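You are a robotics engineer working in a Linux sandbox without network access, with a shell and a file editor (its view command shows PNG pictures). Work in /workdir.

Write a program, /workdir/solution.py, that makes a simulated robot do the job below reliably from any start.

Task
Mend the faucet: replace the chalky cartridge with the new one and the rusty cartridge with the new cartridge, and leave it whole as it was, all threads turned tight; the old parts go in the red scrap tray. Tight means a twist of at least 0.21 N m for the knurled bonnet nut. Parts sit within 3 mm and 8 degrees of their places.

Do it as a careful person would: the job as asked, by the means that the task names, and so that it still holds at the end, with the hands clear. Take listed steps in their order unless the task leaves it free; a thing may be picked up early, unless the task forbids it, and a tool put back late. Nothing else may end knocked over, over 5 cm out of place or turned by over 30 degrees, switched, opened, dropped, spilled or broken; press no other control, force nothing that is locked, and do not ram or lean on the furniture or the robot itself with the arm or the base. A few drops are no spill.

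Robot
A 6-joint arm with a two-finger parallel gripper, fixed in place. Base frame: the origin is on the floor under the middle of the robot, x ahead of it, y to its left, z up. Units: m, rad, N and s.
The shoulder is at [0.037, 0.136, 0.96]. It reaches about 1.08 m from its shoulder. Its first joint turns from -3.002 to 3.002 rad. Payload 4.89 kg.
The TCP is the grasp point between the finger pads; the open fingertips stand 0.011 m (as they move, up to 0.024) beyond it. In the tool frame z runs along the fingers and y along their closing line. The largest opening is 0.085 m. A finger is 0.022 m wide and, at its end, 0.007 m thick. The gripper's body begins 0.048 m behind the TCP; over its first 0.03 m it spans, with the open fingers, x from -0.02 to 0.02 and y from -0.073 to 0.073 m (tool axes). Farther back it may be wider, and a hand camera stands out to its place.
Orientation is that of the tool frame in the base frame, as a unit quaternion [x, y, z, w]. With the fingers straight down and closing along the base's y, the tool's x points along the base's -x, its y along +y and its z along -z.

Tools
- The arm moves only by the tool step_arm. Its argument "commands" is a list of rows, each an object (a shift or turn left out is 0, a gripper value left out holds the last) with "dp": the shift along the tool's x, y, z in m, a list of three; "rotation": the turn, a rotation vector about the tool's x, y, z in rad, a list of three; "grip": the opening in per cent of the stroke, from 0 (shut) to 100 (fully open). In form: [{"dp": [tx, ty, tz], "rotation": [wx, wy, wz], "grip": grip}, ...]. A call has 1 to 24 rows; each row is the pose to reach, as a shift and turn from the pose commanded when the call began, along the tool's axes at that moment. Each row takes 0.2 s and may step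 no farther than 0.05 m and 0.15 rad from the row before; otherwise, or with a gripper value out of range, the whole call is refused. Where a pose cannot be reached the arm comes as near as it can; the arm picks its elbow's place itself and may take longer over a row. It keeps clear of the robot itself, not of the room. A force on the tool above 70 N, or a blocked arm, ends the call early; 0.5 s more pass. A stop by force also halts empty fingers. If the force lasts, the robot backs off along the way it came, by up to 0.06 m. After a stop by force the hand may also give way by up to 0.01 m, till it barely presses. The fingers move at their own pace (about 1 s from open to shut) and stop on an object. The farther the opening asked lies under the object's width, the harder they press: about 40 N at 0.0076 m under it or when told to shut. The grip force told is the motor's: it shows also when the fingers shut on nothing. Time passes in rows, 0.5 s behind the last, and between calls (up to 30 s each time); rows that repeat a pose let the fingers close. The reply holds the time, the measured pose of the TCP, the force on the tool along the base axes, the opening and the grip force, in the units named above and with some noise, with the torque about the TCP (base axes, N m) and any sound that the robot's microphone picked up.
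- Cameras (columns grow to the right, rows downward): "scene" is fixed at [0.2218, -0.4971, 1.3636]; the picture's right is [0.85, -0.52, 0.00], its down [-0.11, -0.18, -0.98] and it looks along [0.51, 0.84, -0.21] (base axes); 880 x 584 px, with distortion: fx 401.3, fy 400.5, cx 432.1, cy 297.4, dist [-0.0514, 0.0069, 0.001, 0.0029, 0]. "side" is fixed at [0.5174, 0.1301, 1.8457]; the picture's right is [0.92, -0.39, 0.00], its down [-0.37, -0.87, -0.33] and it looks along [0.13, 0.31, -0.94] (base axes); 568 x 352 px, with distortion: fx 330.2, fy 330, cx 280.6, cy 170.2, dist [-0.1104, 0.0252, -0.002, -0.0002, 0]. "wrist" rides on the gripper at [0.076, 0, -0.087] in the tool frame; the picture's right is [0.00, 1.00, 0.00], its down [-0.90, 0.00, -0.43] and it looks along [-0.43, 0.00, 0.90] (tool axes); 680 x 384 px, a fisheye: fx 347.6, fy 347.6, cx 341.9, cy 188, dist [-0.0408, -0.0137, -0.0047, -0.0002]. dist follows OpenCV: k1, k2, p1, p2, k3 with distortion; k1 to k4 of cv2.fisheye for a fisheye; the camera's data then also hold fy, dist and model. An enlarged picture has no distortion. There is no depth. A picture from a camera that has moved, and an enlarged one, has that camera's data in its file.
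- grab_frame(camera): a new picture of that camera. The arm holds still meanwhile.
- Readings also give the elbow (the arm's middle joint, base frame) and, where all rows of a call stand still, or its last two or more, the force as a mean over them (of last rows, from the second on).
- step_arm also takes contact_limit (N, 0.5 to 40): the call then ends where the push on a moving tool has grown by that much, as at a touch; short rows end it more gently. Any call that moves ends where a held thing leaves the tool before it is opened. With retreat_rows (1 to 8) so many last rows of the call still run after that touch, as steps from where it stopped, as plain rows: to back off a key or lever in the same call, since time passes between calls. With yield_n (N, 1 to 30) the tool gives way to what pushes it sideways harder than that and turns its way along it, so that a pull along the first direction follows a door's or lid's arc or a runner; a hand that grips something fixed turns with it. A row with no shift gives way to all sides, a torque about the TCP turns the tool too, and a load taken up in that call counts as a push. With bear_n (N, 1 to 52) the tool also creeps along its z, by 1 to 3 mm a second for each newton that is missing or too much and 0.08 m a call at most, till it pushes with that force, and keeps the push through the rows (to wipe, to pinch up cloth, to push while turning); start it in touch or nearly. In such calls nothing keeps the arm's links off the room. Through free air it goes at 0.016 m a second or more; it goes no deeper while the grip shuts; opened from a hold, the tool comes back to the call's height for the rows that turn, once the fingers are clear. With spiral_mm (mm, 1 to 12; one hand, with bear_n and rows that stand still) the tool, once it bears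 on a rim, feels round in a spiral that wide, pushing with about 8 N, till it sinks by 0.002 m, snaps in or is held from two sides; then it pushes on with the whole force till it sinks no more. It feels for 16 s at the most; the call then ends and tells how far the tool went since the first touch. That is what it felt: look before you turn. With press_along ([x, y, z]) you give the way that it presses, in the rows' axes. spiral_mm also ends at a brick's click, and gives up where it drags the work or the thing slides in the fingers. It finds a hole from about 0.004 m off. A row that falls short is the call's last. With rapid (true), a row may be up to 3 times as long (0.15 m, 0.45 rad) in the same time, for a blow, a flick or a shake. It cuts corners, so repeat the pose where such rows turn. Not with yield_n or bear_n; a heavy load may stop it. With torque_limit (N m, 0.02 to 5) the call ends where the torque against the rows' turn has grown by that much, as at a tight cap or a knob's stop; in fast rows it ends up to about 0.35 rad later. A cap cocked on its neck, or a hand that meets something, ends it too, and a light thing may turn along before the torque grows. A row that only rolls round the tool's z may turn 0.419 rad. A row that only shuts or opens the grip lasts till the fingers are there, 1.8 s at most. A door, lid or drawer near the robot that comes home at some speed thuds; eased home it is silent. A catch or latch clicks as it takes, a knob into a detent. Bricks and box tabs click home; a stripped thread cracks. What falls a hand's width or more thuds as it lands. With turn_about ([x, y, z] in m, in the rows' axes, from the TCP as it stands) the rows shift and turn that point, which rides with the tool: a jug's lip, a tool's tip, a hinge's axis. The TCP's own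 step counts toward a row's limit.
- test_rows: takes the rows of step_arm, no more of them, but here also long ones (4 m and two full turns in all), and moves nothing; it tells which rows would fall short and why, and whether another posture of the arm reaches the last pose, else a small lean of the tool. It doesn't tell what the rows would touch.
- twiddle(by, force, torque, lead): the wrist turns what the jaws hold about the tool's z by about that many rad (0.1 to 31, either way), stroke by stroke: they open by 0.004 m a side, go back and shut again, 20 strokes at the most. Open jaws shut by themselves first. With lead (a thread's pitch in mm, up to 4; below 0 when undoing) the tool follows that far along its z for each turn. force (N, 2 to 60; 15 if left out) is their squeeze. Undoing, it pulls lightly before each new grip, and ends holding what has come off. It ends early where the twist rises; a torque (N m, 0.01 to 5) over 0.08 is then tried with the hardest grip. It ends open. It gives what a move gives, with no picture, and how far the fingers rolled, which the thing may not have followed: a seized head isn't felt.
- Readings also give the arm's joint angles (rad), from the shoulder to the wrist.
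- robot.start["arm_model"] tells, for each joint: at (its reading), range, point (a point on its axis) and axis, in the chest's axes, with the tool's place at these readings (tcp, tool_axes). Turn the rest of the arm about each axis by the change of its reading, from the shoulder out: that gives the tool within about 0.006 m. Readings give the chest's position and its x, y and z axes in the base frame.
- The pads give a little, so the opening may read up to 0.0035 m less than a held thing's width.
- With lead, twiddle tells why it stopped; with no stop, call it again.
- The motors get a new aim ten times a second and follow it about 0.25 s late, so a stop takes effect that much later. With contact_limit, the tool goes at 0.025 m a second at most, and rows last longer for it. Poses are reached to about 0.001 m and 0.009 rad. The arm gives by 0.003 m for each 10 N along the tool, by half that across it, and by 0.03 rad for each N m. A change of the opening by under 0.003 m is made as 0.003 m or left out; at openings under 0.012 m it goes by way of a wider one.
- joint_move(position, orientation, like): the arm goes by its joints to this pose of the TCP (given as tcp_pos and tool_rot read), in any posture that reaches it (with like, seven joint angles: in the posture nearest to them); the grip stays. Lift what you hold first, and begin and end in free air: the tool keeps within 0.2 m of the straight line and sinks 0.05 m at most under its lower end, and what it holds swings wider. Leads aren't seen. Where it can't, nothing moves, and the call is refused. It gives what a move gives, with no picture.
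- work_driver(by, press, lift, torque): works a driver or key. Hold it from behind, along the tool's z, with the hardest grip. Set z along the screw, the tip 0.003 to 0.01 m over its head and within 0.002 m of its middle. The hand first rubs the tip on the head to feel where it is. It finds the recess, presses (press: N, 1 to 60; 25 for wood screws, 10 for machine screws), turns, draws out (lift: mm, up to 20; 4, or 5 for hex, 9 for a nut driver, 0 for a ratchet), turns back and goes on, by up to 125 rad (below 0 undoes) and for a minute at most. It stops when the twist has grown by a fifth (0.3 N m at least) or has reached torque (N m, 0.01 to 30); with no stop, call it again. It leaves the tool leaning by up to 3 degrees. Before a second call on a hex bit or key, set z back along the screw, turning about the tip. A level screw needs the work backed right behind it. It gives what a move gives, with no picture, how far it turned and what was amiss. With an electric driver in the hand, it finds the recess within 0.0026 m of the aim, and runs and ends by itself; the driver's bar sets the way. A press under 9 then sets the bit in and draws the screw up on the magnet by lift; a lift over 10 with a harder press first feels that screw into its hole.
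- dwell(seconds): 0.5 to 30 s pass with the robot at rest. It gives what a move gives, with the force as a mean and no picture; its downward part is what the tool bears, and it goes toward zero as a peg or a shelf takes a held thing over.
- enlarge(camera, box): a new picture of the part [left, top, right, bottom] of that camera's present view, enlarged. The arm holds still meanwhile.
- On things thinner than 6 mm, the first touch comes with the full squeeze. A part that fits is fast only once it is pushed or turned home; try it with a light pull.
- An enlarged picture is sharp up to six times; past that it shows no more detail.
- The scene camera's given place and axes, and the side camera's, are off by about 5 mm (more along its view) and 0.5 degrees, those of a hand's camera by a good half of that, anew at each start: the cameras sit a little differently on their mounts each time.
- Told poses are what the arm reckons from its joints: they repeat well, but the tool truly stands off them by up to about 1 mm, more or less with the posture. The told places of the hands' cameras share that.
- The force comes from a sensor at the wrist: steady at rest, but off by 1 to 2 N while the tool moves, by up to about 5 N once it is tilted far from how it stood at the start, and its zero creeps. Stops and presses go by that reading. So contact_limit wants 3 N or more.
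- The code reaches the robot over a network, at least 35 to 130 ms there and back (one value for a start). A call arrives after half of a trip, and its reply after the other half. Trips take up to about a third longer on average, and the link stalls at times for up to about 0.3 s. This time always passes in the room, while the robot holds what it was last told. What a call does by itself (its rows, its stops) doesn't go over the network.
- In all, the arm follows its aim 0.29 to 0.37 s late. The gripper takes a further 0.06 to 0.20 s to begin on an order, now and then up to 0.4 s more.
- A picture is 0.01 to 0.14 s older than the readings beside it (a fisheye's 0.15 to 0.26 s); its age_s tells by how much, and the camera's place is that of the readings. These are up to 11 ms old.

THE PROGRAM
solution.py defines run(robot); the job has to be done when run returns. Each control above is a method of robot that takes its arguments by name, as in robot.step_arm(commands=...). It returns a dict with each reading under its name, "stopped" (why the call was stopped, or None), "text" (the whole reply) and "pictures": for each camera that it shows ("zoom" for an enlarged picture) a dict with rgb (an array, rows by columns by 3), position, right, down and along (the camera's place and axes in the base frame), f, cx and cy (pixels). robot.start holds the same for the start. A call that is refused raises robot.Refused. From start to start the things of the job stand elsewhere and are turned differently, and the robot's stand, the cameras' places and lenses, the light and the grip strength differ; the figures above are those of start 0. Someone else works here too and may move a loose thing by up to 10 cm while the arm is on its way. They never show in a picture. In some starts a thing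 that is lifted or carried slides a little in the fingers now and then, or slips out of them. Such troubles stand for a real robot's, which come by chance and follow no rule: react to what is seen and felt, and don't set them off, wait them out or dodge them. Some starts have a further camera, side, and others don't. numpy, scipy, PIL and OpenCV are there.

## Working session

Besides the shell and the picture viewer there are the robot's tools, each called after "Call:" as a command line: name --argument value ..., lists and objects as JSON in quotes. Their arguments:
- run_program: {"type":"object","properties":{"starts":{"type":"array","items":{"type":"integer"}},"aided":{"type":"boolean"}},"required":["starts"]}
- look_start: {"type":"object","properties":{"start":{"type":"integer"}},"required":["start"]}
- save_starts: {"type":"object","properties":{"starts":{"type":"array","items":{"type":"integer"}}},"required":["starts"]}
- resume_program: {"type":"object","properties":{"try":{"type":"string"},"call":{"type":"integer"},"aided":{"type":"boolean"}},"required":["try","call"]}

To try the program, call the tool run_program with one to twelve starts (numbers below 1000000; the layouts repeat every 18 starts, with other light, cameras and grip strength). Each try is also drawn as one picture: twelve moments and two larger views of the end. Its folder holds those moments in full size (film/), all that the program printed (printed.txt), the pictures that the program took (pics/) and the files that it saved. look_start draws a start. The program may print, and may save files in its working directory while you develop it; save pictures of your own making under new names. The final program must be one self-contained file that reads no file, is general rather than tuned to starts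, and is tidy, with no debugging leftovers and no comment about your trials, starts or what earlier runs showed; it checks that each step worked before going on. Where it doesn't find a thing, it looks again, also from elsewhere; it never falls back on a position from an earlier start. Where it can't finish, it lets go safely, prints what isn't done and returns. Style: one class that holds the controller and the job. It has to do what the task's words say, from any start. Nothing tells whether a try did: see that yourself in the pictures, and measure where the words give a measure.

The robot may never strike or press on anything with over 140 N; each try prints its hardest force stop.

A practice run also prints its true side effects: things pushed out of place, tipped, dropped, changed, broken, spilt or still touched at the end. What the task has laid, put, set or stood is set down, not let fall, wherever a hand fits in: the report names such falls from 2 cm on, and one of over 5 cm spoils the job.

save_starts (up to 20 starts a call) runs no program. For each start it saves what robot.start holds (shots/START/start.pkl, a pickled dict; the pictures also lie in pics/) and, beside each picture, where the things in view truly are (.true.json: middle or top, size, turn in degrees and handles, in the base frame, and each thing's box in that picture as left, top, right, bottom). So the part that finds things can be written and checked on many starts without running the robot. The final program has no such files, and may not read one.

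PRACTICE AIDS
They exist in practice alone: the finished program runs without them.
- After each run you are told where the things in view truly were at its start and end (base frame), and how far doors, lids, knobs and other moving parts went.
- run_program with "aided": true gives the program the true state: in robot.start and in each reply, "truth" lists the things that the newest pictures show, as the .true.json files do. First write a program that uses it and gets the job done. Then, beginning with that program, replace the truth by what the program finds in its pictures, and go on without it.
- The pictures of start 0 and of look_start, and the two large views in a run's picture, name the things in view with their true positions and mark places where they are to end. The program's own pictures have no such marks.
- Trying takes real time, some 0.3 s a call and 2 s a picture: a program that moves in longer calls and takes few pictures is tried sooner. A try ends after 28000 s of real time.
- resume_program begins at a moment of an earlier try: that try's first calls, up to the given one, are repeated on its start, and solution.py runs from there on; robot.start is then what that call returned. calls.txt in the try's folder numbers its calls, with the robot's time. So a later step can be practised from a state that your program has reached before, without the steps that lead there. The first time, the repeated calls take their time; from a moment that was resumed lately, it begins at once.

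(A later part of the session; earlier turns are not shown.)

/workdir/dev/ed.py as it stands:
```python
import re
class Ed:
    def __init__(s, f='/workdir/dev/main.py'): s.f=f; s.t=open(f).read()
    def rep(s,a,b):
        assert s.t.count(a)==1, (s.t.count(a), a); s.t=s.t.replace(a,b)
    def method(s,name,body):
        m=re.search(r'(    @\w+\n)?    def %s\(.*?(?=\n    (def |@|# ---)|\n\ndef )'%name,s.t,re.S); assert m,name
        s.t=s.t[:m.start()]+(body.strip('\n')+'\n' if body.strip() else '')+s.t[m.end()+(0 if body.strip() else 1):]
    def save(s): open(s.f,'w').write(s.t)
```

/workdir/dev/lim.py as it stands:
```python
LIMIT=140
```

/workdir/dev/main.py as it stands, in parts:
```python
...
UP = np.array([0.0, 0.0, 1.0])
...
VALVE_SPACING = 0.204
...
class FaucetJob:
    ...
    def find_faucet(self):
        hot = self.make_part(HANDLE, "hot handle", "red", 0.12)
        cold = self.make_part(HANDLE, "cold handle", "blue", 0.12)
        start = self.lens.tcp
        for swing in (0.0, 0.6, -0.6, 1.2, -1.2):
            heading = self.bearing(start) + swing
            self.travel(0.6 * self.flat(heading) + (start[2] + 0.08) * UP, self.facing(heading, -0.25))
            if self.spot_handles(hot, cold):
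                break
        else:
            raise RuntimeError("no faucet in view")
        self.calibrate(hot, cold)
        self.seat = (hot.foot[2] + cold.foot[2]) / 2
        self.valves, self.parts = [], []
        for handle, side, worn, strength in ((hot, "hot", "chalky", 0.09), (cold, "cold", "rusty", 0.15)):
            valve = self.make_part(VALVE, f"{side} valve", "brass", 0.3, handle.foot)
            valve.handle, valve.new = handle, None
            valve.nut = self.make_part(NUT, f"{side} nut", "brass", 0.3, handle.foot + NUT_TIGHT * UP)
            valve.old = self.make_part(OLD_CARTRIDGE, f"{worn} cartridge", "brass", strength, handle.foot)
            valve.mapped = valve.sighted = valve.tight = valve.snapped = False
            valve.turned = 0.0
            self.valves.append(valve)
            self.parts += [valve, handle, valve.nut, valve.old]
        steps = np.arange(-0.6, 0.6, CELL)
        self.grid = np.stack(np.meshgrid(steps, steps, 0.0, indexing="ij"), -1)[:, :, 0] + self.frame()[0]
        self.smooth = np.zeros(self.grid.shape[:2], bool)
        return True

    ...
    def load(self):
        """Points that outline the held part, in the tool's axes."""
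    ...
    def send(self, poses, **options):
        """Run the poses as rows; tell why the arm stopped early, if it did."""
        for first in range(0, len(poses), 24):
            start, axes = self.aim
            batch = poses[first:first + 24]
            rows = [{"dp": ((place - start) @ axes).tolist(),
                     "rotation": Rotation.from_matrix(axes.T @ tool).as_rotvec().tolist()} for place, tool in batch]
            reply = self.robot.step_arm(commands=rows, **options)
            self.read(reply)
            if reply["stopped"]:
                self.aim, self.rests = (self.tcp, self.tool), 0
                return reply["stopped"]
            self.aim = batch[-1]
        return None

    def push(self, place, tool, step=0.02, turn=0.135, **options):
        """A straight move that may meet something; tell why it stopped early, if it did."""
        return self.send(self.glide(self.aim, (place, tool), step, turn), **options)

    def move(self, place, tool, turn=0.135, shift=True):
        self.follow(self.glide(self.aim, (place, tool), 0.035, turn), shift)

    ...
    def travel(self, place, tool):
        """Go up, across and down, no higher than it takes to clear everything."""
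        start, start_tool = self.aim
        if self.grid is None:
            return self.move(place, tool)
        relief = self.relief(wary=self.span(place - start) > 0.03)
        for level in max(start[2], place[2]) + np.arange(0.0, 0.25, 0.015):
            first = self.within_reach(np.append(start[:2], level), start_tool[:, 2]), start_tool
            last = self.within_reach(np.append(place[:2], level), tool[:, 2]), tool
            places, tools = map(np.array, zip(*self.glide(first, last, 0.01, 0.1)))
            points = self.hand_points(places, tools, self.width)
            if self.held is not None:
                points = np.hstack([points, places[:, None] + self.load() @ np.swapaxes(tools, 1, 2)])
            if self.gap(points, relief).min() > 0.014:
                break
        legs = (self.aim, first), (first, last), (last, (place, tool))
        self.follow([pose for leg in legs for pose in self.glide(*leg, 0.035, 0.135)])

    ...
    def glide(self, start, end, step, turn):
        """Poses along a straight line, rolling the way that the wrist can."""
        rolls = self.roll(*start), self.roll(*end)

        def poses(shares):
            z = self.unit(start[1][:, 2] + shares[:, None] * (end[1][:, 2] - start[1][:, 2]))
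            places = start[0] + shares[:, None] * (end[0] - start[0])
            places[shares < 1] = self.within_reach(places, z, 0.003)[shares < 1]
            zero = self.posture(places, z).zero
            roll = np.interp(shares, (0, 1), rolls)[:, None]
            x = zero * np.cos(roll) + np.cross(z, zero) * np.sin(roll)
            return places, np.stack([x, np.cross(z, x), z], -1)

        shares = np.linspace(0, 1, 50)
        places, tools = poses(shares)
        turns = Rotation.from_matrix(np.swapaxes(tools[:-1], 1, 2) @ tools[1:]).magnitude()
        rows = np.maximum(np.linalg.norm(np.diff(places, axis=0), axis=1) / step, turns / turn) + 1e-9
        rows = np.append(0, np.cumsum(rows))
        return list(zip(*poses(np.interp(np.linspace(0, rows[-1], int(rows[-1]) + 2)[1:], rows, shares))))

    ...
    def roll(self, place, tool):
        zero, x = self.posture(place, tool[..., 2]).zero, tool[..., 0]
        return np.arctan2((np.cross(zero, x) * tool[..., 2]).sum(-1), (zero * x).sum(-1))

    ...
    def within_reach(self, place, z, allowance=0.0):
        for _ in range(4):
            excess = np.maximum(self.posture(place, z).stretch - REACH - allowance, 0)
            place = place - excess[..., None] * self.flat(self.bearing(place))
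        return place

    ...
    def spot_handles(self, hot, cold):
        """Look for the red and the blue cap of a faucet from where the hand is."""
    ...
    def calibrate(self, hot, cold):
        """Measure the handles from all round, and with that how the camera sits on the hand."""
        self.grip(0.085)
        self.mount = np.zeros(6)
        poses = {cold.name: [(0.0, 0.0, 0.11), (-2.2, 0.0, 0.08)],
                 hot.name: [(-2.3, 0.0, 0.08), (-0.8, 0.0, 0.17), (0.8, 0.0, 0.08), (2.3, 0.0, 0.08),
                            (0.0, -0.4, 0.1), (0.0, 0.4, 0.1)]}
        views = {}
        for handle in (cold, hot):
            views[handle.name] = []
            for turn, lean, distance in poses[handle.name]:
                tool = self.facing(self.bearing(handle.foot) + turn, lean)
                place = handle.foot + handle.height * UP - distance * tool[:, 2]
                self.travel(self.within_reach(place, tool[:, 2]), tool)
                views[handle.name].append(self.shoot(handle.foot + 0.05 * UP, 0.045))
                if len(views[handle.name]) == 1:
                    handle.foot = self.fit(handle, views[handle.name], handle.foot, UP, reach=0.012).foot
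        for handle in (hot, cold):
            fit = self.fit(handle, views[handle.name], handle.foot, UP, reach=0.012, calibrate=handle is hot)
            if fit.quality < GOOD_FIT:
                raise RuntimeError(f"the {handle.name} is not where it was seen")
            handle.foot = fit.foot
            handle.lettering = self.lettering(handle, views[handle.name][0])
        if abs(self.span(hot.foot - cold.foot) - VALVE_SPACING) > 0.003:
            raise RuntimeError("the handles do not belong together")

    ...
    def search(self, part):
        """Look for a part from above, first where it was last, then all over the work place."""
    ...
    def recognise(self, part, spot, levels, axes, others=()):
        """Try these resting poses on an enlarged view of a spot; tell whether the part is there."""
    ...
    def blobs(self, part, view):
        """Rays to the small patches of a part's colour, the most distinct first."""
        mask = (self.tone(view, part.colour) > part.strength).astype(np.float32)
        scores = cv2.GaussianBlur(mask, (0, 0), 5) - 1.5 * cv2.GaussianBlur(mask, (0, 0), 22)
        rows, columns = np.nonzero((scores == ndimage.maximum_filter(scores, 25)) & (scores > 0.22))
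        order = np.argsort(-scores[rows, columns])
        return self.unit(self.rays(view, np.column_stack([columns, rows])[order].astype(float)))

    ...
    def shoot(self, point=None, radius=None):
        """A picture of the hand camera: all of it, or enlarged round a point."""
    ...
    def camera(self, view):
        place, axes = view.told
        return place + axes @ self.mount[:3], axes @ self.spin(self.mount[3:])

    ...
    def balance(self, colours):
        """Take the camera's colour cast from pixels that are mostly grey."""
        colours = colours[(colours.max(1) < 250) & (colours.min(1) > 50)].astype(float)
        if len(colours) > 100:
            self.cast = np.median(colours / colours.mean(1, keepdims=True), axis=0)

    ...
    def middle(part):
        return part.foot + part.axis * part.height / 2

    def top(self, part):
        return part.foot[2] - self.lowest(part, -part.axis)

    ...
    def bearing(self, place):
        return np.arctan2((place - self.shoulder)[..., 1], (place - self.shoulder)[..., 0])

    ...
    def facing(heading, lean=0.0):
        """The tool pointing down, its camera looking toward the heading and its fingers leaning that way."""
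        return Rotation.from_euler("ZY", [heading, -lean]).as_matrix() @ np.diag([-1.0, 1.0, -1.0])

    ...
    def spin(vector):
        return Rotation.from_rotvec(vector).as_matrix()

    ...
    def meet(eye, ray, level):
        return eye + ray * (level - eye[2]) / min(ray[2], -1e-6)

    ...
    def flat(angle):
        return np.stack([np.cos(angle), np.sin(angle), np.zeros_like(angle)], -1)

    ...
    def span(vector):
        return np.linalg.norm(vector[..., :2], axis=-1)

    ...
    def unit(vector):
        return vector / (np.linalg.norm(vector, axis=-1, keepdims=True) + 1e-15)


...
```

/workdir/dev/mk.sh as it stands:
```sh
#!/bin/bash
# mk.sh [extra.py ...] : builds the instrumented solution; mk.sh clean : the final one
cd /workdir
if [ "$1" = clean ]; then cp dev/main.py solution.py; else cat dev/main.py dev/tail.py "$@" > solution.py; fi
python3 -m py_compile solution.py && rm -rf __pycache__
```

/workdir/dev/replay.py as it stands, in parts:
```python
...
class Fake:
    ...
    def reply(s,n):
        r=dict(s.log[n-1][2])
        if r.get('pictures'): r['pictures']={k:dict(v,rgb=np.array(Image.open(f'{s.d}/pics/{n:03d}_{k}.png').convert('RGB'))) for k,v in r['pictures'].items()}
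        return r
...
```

View /workdir/runs/015_start1/pics/002_wrist.png

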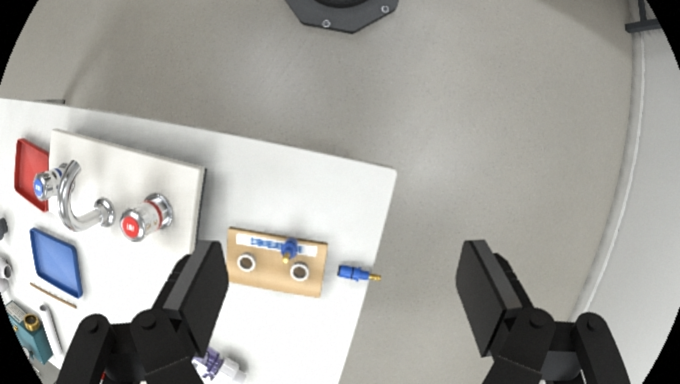

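```bash
cd /workdir && python3 - <<'E'
import pickle,json,glob,numpy as np
st,log=pickle.load(open('runs/015_start1/replies.pkl','rb'))
print(log[20][2]['text']); print([k for k in log[20][2]])
for s in range(18):
    d=pickle.load(open(f'shots/{s}/start.pkl','rb'))
    th={}
    for f in glob.glob(f'shots/{s}/pics/*.true.json'):
        t=json.load(open(f))
        for x in (t if isinstance(t,list) else t.get('things',[])): th[x['name']]=x
    p=np.array(d['tcp_pos'])
    b=lambda c:(round(float(np.arctan2(c[1],c[0]-.06)),2),round(float(np.hypot(c[1],c[0]-.06)),2))
    print(s,p,b(p),[(n[:12],b(x.get('centre') or x.get('top'))) for n,x in th.items() if 'faucet' in n or 'holder' in n or 'scrap' in n])
E
cut -c1-170 runs/015_start1/log.txt | tail -62 | grep -v "^  \[.*enlarge"
```

```text
time_s: 18.2
tcp_pos: [0.1618, 0.3424, 1.1372]
tool_rot: [-0.511, 0.856, -0.044, -0.068]
wrist_force: [0.6, 0.0, -1.0]
torque: [-0.02, 0.09, -0.02]
gripper_width: 0.0851
grasp_force: 0.0
joint angles: [0.922, -0.279, 0.0, 1.791, 1.353, 1.604, -0.154]
elbow: [-0.017, -0.0892, 1.3681]
out of reach, approached as far as the arm can: row 12 (row 12: the arm would meet the robot's body; short by 0.013 m and 0.035 rad)
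joints allow a turn about the tool's z of: [3.142, -2.793]
chest position: [0.0, -0.0001, 0.9598]
chest axes: [[1.0, 0.0001, 0.0], [-0.0001, 1.0, 0.0], [0.0, 0.0, 1.0]]
['stopped', 'text', 'time_s', 'tcp_pos', 'tool_rot', 'wrist_force', 'torque', 'gripper_width', 'grasp_force', 'joint angles', 'elbow', 'out of reach, approached as far as the arm can', "joints allow a turn about the tool's z of", 'chest position', 'chest axes', 'truth', 'pictures']
0 [0.4791 0.2062 1.1156] (0.46, 0.47) [('demonstratio', (0.54, 0.69)), ('scrap', (0.17, 0.85))]
1 [0.313  0.3959 1.057 ] (1.0, 0.47) [('demonstratio', (0.54, 0.68)), ('scrap', (0.21, 0.82)), ('plywood cart', (0.93, 0.73))]
2 [0.0565 0.5574 1.1349] (1.58, 0.56) [('demonstratio', (1.18, 0.73)), ('scrap', (0.78, 0.66))]
3 [0.4856 0.334  1.1138] (0.67, 0.54) [('demonstratio', (1.24, 0.66)), ('scrap', (0.74, 0.59)), ('red scrap tr', (0.74, 0.59))]
4 [0.2865 0.4025 1.055 ] (1.06, 0.46) [('demonstratio', (1.21, 0.66)), ('scrap', (0.77, 0.55)), ('red scrap tr', (0.77, 0.55))]
5 [0.2196 0.4539 1.1091] (1.23, 0.48) [('demonstratio', (0.51, 0.69)), ('scrap', (0.15, 0.81)), ('plywood cart', (0.97, 0.69))]
6 [0.487  0.2805 1.0519] (0.58, 0.51) [('demonstratio', (1.17, 0.74)), ('scrap', (0.73, 0.65)), ('red scrap tr', (0.73, 0.65))]
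7 [0.2118 0.5062 1.0717] (1.28, 0.53) [('demonstratio', (1.15, 0.67)), ('scrap', (0.67, 0.61)), ('plywood cart', (1.43, 0.83))]
8 [0.5653 0.2321 1.1155] (0.43, 0.56) [('demonstratio', (0.56, 0.71)), ('scrap', (0.17, 0.85))]
9 [0.5083 0.3791 1.117 ] (0.7, 0.59) [('demonstratio', (1.17, 0.72)), ('scrap', (0.77, 0.67)), ('red scrap tr', (0.77, 0.67))]
10 [0.3245 0.3074 1.1157] (0.86, 0.41) [('demonstratio', (1.02, 0.7)), ('scrap', (0.58, 0.72))]
11 [-0.1265  0.5803  1.0834] (1.88, 0.61) [('demonstratio', (1.14, 0.65)), ('scrap', (0.67, 0.63))]
12 [0.1639 0.5562 1.084 ] (1.39, 0.57) [('demonstratio', (1.01, 0.65)), ('scrap', (0.5, 0.66)), ('plywood cart', (1.32, 0.81))]
13 [0.0773 0.4751 1.0863] (1.53, 0.48) [('demonstratio', (0.98, 0.71)), ('scrap', (0.5, 0.67))]
14 [ 0.5958 -0.0267  1.0911] (-0.05, 0.54) [('demonstratio', (-0.29, 0.71)), ('scrap', (-0.63, 0.83)), ('plywood cart', (0.1, 0.64))]
15 [0.4234 0.4786 1.1151] (0.92, 0.6) [('demonstratio', (1.13, 0.75)), ('scrap', (0.72, 0.67)), ('red scrap tr', (0.72, 0.67))]
16 [0.1199 0.4885 1.0466] (1.45, 0.49) [('demonstratio', (1.1, 0.6)), ('scrap', (0.57, 0.6)), ('plywood cart', (1.47, 0.76))]
17 [0.2897 0.546  1.1009] (1.17, 0.59) [('demonstratio', (1.02, 0.72)), ('scrap', (0.61, 0.71)), ('plywood cart', (1.4, 0.82))]
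fit: [99] new cartridge q0.35 [0.4377 0.5964 0.7553] [ 0.7502 -0.6589 -0.0551] err[ 12.7   4.3 -50.4]
fit: [100] new cartridge q0.95 [0.417  0.6436 0.7672] [-0.7296  0.6788  0.0833] err[-0.3  0.3 -2.1]
fit: [100] new cartridge q0.51 [0.3856 0.676  0.7645] [ 0.7303 -0.6781 -0.0833] err[ 15.  -10.7 -10.2]
fit: [100] new cartridge q0.95 [0.417  0.6436 0.7672] [-0.7296  0.6788  0.0833] err[-0.3  0.3 -2.1]
fit: [100] new cartridge q0.40 [0.3841 0.6835 0.7618] [ 0.6141 -0.7888 -0.0257] err[  9.7  -6.7 -11. ]
take_off_handle == hot valve call 100
  [101] t115 7r  p[0.5077, 0.4948, 1.0744] q6 -0.183 F[0.2, 0.1, -1.0] Tz-0.01 w0.0851  
  [102] t116 2r g100 p[0.5076, 0.4948, 1.0745] q6 -0.183 F[0.2, 0.1, -1.0] Tz-0.02 w0.0851  
  [103] grab_frame 
  [104] t120 13r  p[0.7134, 0.276, 1.0752] q6 -0.176 F[0.2, 0.8, -0.4] Tz0.01 w0.0851  
  [105] t121 2r g100 p[0.7134, 0.276, 1.0752] q6 -0.176 F[0.2, 0.7, -0.6] Tz0.01 w0.0851  
  [106] grab_frame 
  [107] t122 2r g100 p[0.7134, 0.276, 1.0752] q6 -0.176 F[0.2, 0.8, -0.4] Tz0.0 w0.0851  
  [108] t126 13r  p[0.575, 0.423, 0.943] q6 0.058 F[0.2, 0.2, 0.0] Tz-0.01 w0.0851  
fit: [109] hot handle q0.96 [0.5752 0.4223 0.8243] [0. 0. 1.] err[ 0.2  0.3 -0.2]
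fit: [109] hot handle q0.96 [0.5752 0.4223 0.8244] [0. 0. 1.] err[ 0.2  0.3 -0.1]
centre hot valve moves [0.0601 0.1216]
pick hot handle [0.5752 0.4223 0.8244] [0. 0. 1.]
  [110] t128 2r g70 p[0.575, 0.4231, 0.943] q6 0.058 F[0.3, 0.0, 0.0] Tz-0.01 w0.0593  
  [111] t129 3r  p[0.5754, 0.4229, 0.9121] q6 0.058 F[0.1, 0.3, 0.1] Tz-0.01 w0.0593  
  [112] t131 6r {'contact_limit': 6} p[0.5754, 0.423, 0.8823] q6 0.058 F[0.3, -0.2, -0.1] Tz0.0 w0.0593  
  [113] t132 3r  p[0.5754, 0.423, 0.8824] q6 0.058 F[0.3, -0.1, -0.3] Tz0.0 w0.0593  
  [114] t134 3r  p[0.5754, 0.423, 0.8824] q6 0.058 F[0.5, -0.3, -0.3] Tz0.0 w0.0593  
  [115] t135 3r  p[0.5754, 0.423, 0.8824] q6 0.066 F[0.3, -0.2, -0.3] Tz-0.01 w0.0593  
  [116] t137 2r g0 p[0.5756, 0.4224, 0.8826] q6 0.066 F[0.2, -0.6, 2.1] Tz-0.01 w0.0435  
  [117] t143 24r {'contact_limit': 40} p[0.5753, 0.4222, 0.9514] q6 0.066 F[0.1, -0.1, -1.3] Tz-0.02 w0.0435  pop
  [118] t144 1r {'contact_limit': 40} p[0.5753, 0.4223, 0.9541] q6 0.066 F[0.2, 0.0, -1.5] Tz-0.02 w0.0435  
plan_placing: [0.6692 0.532  0.7602] [0. 0. 1.] z[-0.0022 -0.001  -1.    ] x[-0.9117 -0.4109  0.0024]
  [119] t147 12r  p[0.6702, 0.5321, 0.8434] q6 0.133 F[0.0, 0.2, -0.5] Tz0.0 w0.0435  
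fit: [120] hot handle q0.94 [0.6699 0.5316 0.7852] [-0.0104 -0.0003  0.9999] err[ 0.5 -0.4  0.7]
measure_hold: hot handle hold [ 0.4434 -0.     58.2223] [ 0.0104 -0.     -0.9999]
  [121] t148 3r  p[0.6702, 0.5321, 0.8435] q6 0.133 F[0.1, 0.3, -0.4] Tz0.0 w0.0435  
  [122] t151 8r {'contact_limit': 4} p[0.6702, 0.532, 0.8226] q6 0.133 F[0.0, 0.6, -0.4] Tz0.01 w0.0435  
  [123] t154 18r {'contact_limit': 3.5} p[0.6702, 0.5321, 0.8187] q6 0.133 F[0.2, 0.5, 0.2] Tz0.01 w0.0435 stopped in row 10: the force on the tool changed by as much as 
  [124] t155 2r g70 p[0.6702, 0.5321, 0.8187] q6 0.133 F[0.0, 0.0, -0.2] Tz0.0 w0.0593  
take_off_handle == hot valve call 124
  [125] t156 2r g70 p[0.6702, 0.5321, 0.8188] q6 0.133 F[-0.1, 0.1, -0.1] Tz0.0 w0.0593  
  [126] t158 6r  p[0.6699, 0.5308, 0.8781] q6 0.089 F[0.1, 0.4, -0.6] Tz0.0 w0.0593  
fit: [127] hot handle q0.97 [0.6694 0.5315 0.7597] [0. 0. 1.] err[ 0.4 -0.5  0.2]
fit: [127] hot handle q0.97 [0.6693 0.5315 0.7602] [0. 0. 1.] err[ 0.3 -0.5  0.7]
take_off_nut == hot valve call 127
  [128] t160 2r g70 p[0.6699, 0.5308, 0.8781] q6 0.089 F[0.2, 0.5, -0.6] Tz-0.01 w0.0593  
  [129] t163 10r  p[0.5751, 0.4225, 0.9303] q6 0.058 F[0.2, 0.5, -0.2] Tz0.0 w0.0593  
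fit: [130] hot nut q0.72 [0.5741 0.4216 0.8461] [0. 0. 1.] err[-0.9 -0.4  1.6]
fit: [130] hot nut q0.64 [0.5748 0.4221 0.8447] [0. 0. 1.] err[-0.2  0.1  0.2]
unscrew == hot valve call 130
  [131] t164 4r  p[0.5752, 0.4225, 0.9004] q6 -0.204 F[0.2, 0.3, 0.3] Tz0.01 w0.0593  
  [132] t166 6r {'contact_limit': 6} p[0.5755, 0.4227, 0.8709] q6 -0.202 F[0.6, 0.5, 0.5] Tz0.0 w0.0593  
  [133] t167 1r  p[0.5755, 0.4227, 0.871] q6 -0.202 F[0.6, 0.6, 0.4] Tz0.0 w0.0593  
  [134] t169 2r g55 p[0.5755, 0.4227, 0.871] q6 -0.202 F[0.5, 0.4, 0.2] Tz0.0 w0.0471  
  [135] t170 3r  p[0.5755, 0.4227, 0.871] q6 -0.003 F[0.0, 0.6, 0.4] Tz-0.01 w0.0471  
  [136] t172 2r g0 p[0.5757, 0.4224, 0.8712] q6 -0.003 F[0.8, -0.7, 0.7] Tz0.0 w0.0333  
  [137] t177 20r  p[0.5747, 0.4221, 0.8718] q6 -2.752 F[-2.6, -0.8, 0.7] Tz-0.04 w0.0333  
  [138] t178 3r  p[0.5746, 0.4221, 0.8718] q6 -2.751 F[0.7, 1.0, -8.2] Tz-0.01 w0.0333  
  [139] t179 1r  p[0.5747, 0.4222, 0.8718] q6 -2.751 F[-4.1, -1.8, -0.2] Tz-0.01 w0.0333  
  [140] t180 1r  p[0.5747, 0.4222, 0.8718] q6 -2.752 F[-4.2, -2.4, -0.1] Tz-0.02 w0.0333  
PRINT call limit
```

```bash
cd /workdir/dev && python3 - <<'E'
from ed import Ed
e=Ed()
e.rep('''            if reply["stopped"]:
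                self.aim, self.rests = (self.tcp, self.tool), 0
                return reply["stopped"]
            self.aim = batch[-1]
''','''            self.aim = batch[-1]
            if reply["stopped"] or "out of reach" in reply["text"]:
                self.aim, self.rests = (self.tcp, self.tool), 0
                if not reply["stopped"]:
                    raise RuntimeError("a pose is out of reach")
                return reply["stopped"]
''')
e.rep('''        """Poses along a straight line, rolling the way that the wrist can."""
        rolls = self.roll(*start), self.roll(*end)

        def poses(shares):
            z = self.unit(start[1][:, 2] + shares[:, None] * (end[1][:, 2] - start[1][:, 2]))
            places = start[0] + shares[:, None] * (end[0] - start[0])
''','''        """Poses from start to end, curving round the robot and rolling the way that the wrist can."""
        rolls = self.roll(*start), self.roll(*end)
        sweep = self.bearing(end[0]) - self.bearing(start[0])
        ends = np.array([[start[0] - self.shoulder, start[1][:, 2]], [end[0] - self.shoulder, end[1][:, 2]]])
        ends[1] = ends[1] @ self.spin(sweep * UP)

        def poses(shares):
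            unswept = ends[0] + shares[:, None, None] * (ends[1] - ends[0])
            offsets, z = np.moveaxis(unswept @ self.spin(-sweep * shares[:, None] * UP), 1, 0)
            places, z = self.shoulder + offsets, self.unit(z)
''')
e.rep('''        for swing in (0.0, 0.6, -0.6, 1.2, -1.2):
            heading = self.bearing(start) + swing
            self.travel(0.6 * self.flat(heading) + (start[2] + 0.08) * UP, self.facing(heading, -0.25))
            if self.spot_handles(hot, cold):
                break
''','''        for swing in (0.0, -0.5, 0.5, -1.0, 1.0):
            heading = self.bearing(start) + swing
            self.move(0.65 * self.flat(heading) + (start[2] + 0.08) * UP, self.facing(heading, -0.25))
            if self.spot_hot_handle(hot) and self.spot_cold_handle(hot, cold):
                break
''')
e.method('spot_handles','''
    def spot_hot_handle(self, hot):
        """Look for a red-capped handle, at any height, from where the hand is."""
        view = self.shoot()
        self.balance(view.rgb.reshape(-1, 3))
        eye = self.camera(view)[0]
        levels = eye[2] - 0.3 * 1.12 ** np.arange(7)
        rays = [ray for ray in self.blobs(hot, view) if ray[2] < -0.65]
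        return any(self.recognise(hot, self.meet(eye, ray, eye[2] - 0.4), levels, [UP]) for ray in rays[:4])

    def spot_cold_handle(self, hot, cold):
        """Make sure of the hot handle from above, and look for its fellow."""
        self.move(np.append(hot.foot[:2], max(self.top(hot) + 0.17, self.tcp[2] - 0.06)),
                  self.facing(self.bearing(hot.foot), -0.25))
        view = self.shoot()
        eye = self.camera(view)[0]
        if not self.recognise(hot, self.middle(hot), hot.foot[2] + np.array([-0.05, 0.0, 0.05]), [UP]):
            return False
        spots = [self.meet(eye, ray, self.top(hot)) for ray in self.blobs(cold, view)]
        return any(self.recognise(cold, spot, [hot.foot[2]], [UP])
                   for spot in spots if abs(self.span(spot - hot.foot) - VALVE_SPACING) < 0.03)
''')
e.rep('''        if self.grid is None:
            return self.move(place, tool)
        relief = self.relief(wary=self.span(place - start) > 0.03)
''','''        relief = self.relief(wary=self.span(place - start) > 0.03)
''')
e.rep("self.travel(self.within_reach(place, tool[:, 2]), tool)\n                views","self.move(self.within_reach(place, tool[:, 2]), tool)\n                views")
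e.save()
E
cat > lv.py <<'E'
#!/usr/bin/env python3
# lv.py run [from_call [to_call]] [-b brief]
import sys,re,glob
a=[x for x in sys.argv[1:] if not x.startswith('-')]; fl=[x for x in sys.argv[1:] if x.startswith('-')]
d=sorted(glob.glob(f'/workdir/runs/{a[0]}*'))[-1] if not a[0].startswith('/') else a[0]
lo=int(a[1]) if len(a)>1 else 0; hi=int(a[2]) if len(a)>2 else 10**9
n=0
for l in open(d+'/log.txt'):
    l=l.rstrip()
    m=re.match(r'  \[(\d+)\]',l)
    if m: n=int(m.group(1))
    if not lo<=n<=hi: continue
    if m and ('enlarge' in l or 'grab_frame' in l): continue
    if '-b' in fl and m and not re.search(r'stopped|pop|snap|thud|click|crack|REFUSED',l): continue
    if '-s' in fl and (m or l.startswith('fit:')) and not re.search(r'thud|crack|REFUSED|70 N|left|blocked',l): continue
    l=l.replace("{'contact_limit': ","cl").replace('the force on the tool changed by as much as','contact').replace(', ',' ').replace('[0. 0. 1.]','UP')
    l=re.sub(r' +',' ',l)
    print(l[:200])
E
chmod +x lv.py; echo "LIMIT=700" > lim.py; ./mk.sh dev/lim.py
```

```text
(no output)
```

Call:
run_program --starts '[1]' --aided true

```text
start 1: the program ran to its end; ended at 1362 s after 699 calls; force stops 0; side effects: none; picture: runs/016_start1/film.png
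truly, at the start (base frame, m): demonstration faucet middle [0.645, 0.348, 0.849], turned -47.0 degrees; new cartridge middle [0.394, 0.665, 0.772], turned 48.0 degrees; new cartridge middle [0.449, 0.571, 0.804], turned -147.0 degrees; hot handle middle [0.575, 0.422, 0.86], turned -47.0 degrees; cold handle middle [0.715, 0.274, 0.86], turned -47.0 degrees; scrap top [0.865, 0.172, 0.764], turned -52.0 degrees; plywood cartridge holder middle [0.492, 0.585, 0.772], turned -41.0 degrees
truly, at the end (base frame, m): demonstration faucet middle [0.647, 0.349, 0.849], turned -45.0 degrees; new cartridge middle [0.394, 0.665, 0.772], turned 48.0 degrees; new cartridge middle [0.575, 0.421, 0.856], turned 170.0 degrees; hot handle middle [0.576, 0.422, 0.86], turned 133.0 degrees; knurled bonnet nut middle [0.713, 0.225, 0.828], turned 156.0 degrees; cold handle middle [0.781, 0.42, 0.795], turned 13.0 degrees; chalky cartridge middle [0.817, 0.188, 0.796], turned -35.0 degrees; rusty cartridge middle [0.868, 0.196, 0.796], turned 167.0 degrees; scrap top [0.865, 0.172, 0.764], turned -52.0 degrees; red scrap tray middle [0.865, 0.172, 0.772], turned -52.0 degrees; blue parts tray middle [0.947, 0.347, 0.77], turned -43.0 degrees; grey tailpiece middle [1.131, 0.156, 0.82], turned 135.0 degrees; grey union nut middle [1.131, 0.156, 0.801], turned -45.0 degrees; grey pipe union middle [1.131, 0.156, 0.782], turned -45.0 degrees; wooden dowel middle [1.061, 0.389, 0.764], turned -39.0 degrees; spare tailpiece middle [1.191, 0.082, 0.776], turned -45.0 degrees
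truly, parts that move: desk sign back leaf turns from -20 (shut) to 0 (open) degrees: 0 at the start, 0 to 0 on the way, 0 at the end
[699] Not done: put the rusty cartridge in the scrap tray; fit the new cold cartridge; put on and tighten the cold nut; put on the cold handle
```

```bash
cd /workdir && dev/lv.py 016 -s | cut -c1-160; ls -la runs/016_start1/ | head -20
```

```text
calibrate: mount [-0.8264 -0.047 2.4737 -4.9144 4.5772 -1.1107] cast [1.019 1.0105 0.9708]
search new cartridge [0.4737 0.5298 0.8246] UP
search new cartridge [0.4737 0.5298 0.8246] UP
take_off_handle == hot valve call 35
centre hot valve moves [-0.141 -0.1721]
pick hot handle [0.5751 0.4219 0.8245] UP
plan_placing: [0.6772 0.5239 0.7601] UP z[-0.0012 -0.001 -1. ] x[-0.7741 -0.6331 0.0015]
measure_hold: hot handle hold [-0.492 -0. 57.3802] [ 0.0134 0. -0.9999]
take_off_handle == hot valve call 56
take_off_nut == hot valve call 59
unscrew == hot valve call 62
plan_placing: [0.5252 0.3999 0.8201] UP z[-0.0022 -0.0002 -1. ] x[ 0.9957 0.0923 -0.0022]
measure_hold: hot nut hold [-1.0794 -0. 29.297 ] [ 0.0665 0. -0.9978]
take_off_nut == hot valve call 119
scrap_cartridge == hot valve call 123
pick chalky cartridge [0.5751 0.4219 0.8245] UP
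plan_placing: [0.8172 0.1879 0.7641] UP z[ 0.0039 0.0015 -1. ] x[-0.9313 -0.3642 -0.0041]
scrap_cartridge == hot valve call 136
fit_cartridge == hot valve call 139
centre hot valve moves [-0.012 0.1778]
pick new cartridge [0.4487 0.5701 0.773 ] UP
plan_placing: [0.5751 0.4221 0.8245] UP z[-0. 0. -1.] x[-0.9972 0.0746 0. ]
measure_hold: new cartridge hold [-0.6916 -0. 60.1005] [-0.0174 0. -0.9998]
fit_cartridge == hot valve call 165
pick new cartridge [0.5736 0.4217 0.8275] UP
plan_placing: [0.5751 0.4221 0.8245] UP z[ 0.0057 0.0009 -1. ] x[-0.9866 -0.1632 -0.0058]
measure_hold: new cartridge hold [-1.1361 0. 62.6497] [-0.0224 -0. -0.9997]
fit_cartridge == hot valve call 187
pick new cartridge [0.5735 0.4218 0.8275] UP
plan_placing: [0.5751 0.4221 0.8245] UP z[-0.0039 -0.0007 -1. ] x[-0.9866 -0.1634 0.004 ]
measure_hold: new cartridge hold [-2.3514 -0. 63.1061] [-0.0165 -0. -0.9999]
fit_cartridge == hot valve call 207
centre hot valve moves [-0.2918 -0.4623]
fit_nut == hot valve call 210
pick hot nut [0.526 0.3997 0.8201] UP
plan_placing: [0.5748 0.4217 0.851 ] UP z[ 0.0004 0.0002 -1. ] x[-0.9017 -0.4325 -0.0004]
measure_hold: hot nut hold [-1.1525 -0. 27.4442] [ 0.0258 0. -0.9997]
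fit_nut == hot valve call 228
tighten == hot valve call 231
fit_nut == hot valve call 301
fit_handle == hot valve call 304
pick hot handle [0.678 0.524 0.7601] UP
plan_placing: [0.5748 0.4217 0.8245] UP z[-0.0018 -0.0008 -1. ] x[-0.9041 -0.4274 0.002 ]
measure_hold: hot handle hold [-0.2524 -0. 57.5917] [ 0.0156 0. -0.9999]
cap_turn: 196.0
fit_handle == hot valve call 323
press_home == hot valve call 327
pick hot handle [0.5748 0.4217 0.8245] UP
fit_handle == hot valve call 341
take_off_handle == cold valve call 344
centre cold valve moves [-0.0651 -0.0417]
pick cold handle [0.7151 0.2736 0.8248] UP
plan_placing: [0.7812 0.4199 0.7601] UP z[ 0.0008 0.002 -1. ] x[-0.3799 -0.925 -0.0021]
measure_hold: cold handle hold [ 0.0945 0. 58.315 ] [ 0.0113 0. -0.9999]
take_off_handle == cold valve call 365
take_off_nut == cold valve call 368
unscrew == cold valve call 371
plan_placing: [0.7092 0.2239 0.8201] UP z[ 0.0004 0.0021 -1. ] x[-0.1842 -0.9829 -0.0022]
measure_hold: cold nut hold [-1.3688 0. 30.3803] [ 0.0196 0. -0.9998]
take_off_nut == cold valve call 429
scrap_cartridge == cold valve call 435
pick rusty cartridge [0.7151 0.2736 0.8248] UP
plan_placing: [0.8572 0.1479 0.7641] UP z[ 0.0045 0.0005 -1. ] x[-0.9939 -0.1101 -0.0045]
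scrap_cartridge == cold valve call 448
pick rusty cartridge [0.8614 0.1488 0.7641] UP
plan_placing: [0.8572 0.1479 0.7641] UP z[ 0.0059 0.0007 -1. ] x[-0.9938 -0.1111 -0.0059]
scrap_cartridge == cold valve call 467
pick rusty cartridge [0.8576 0.1475 0.7641] UP
plan_placing: [0.8732 0.1919 0.7641] UP z[-0.0001 -0. -1. ] x[-0.9314 -0.3641 0.0001]
scrap_cartridge == cold valve call 488
pick rusty cartridge [0.8731 0.1916 0.7641] UP
plan_placing: [0.8692 0.1959 0.7641] UP z[ 0.0018 0.0007 -1. ] x[-0.9314 -0.3641 -0.002 ]
scrap_cartridge == cold valve call 507
pick rusty cartridge [0.8695 0.1952 0.7641] UP
plan_placing: [0.8772 0.1759 0.7641] UP z[-0.002 -0.0002 -1. ] x[-0.994 -0.1097 0.002 ]
scrap_cartridge == cold valve call 526
pick rusty cartridge [0.8771 0.176 0.7641] UP
plan_placing: [0.8572 0.1479 0.7641] UP z[-0.004 -0.0004 -1. ] x[-0.994 -0.1097 0.004 ]
scrap_cartridge == cold valve call 545
pick rusty cartridge [0.8574 0.1477 0.7641] UP
plan_placing: [0.8772 0.1839 0.7641] UP z[-0.0019 -0.0002 -1. ] x[-0.9938 -0.1111 0.0019]
scrap_cartridge == cold valve call 564
pick rusty cartridge [0.8773 0.1837 0.7641] UP
plan_placing: [0.8772 0.1839 0.7641] UP z[-0.0041 -0.0005 -1. ] x[-0.994 -0.1097 0.0041]
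scrap_cartridge == cold valve call 583
pick rusty cartridge [0.8764 0.1836 0.7641] UP
plan_placing: [0.8732 0.1919 0.7641] UP z[-0.0055 -0.0022 -1. ] x[-0.9317 -0.3632 0.006 ]
scrap_cartridge == cold valve call 602
pick rusty cartridge [0.8731 0.1922 0.7641] UP
plan_placing: [0.8772 0.1759 0.7641] UP z[ 0.0001 0. -1. ] x[-0.9939 -0.1106 -0.0001]
scrap_cartridge == cold valve call 621
pick rusty cartridge [0.8772 0.1756 0.7641] UP
plan_placing: [0.8732 0.1919 0.7641] UP z[-0.0018 -0.0007 -1. ] x[-0.9321 -0.3623 0.0019]
scrap_cartridge == cold valve call 640
pick rusty cartridge [0.873 0.1916 0.7641] UP
plan_placing: [0.8772 0.1839 0.7641] UP z[ 0.0019 0.0002 -1. ] x[-0.994 -0.1091 -0.0019]
scrap_cartridge == cold valve call 659
pick rusty cartridge [0.8778 0.1833 0.7641] UP
plan_placing: [0.8732 0.1919 0.7641] UP z[-0.0038 -0.0015 -1. ] x[-0.9317 -0.3632 0.0041]
scrap_cartridge == cold valve call 678
pick rusty cartridge [0.8737 0.1921 0.7641] UP
plan_placing: [0.8692 0.1959 0.7641] UP z[ 0.0037 0.0014 -1. ] x[-0.9317 -0.3632 -0.004 ]
PRINT Not done: put the rusty cartridge in the scrap tray; fit the new cold cartridge; put on and tighten the cold nut; put on the cold handle
total 4664
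drwxr-xr-x  4 agent agent    4096 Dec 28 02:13 .
drwxr-xr-x 27 agent agent    4096 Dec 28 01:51 ..
-rw-r--r--  1 agent agent   14726 Jan  1  1970 calls.txt
drwxr-xr-x  2 agent agent    4096 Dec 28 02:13 film
-rw-r--r--  1 agent agent 1223288 Jan  1  1970 film.png
-rw-r--r--  1 agent agent   75752 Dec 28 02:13 log.txt
drwxr-xr-x  2 agent agent   12288 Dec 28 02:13 pics
-rw-r--r--  1 agent agent     143 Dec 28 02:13 printed.txt
-rw-r--r--  1 agent agent 3351965 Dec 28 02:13 replies.pkl
-rw-r--r--  1 agent agent   69657 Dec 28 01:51 solution.py
```

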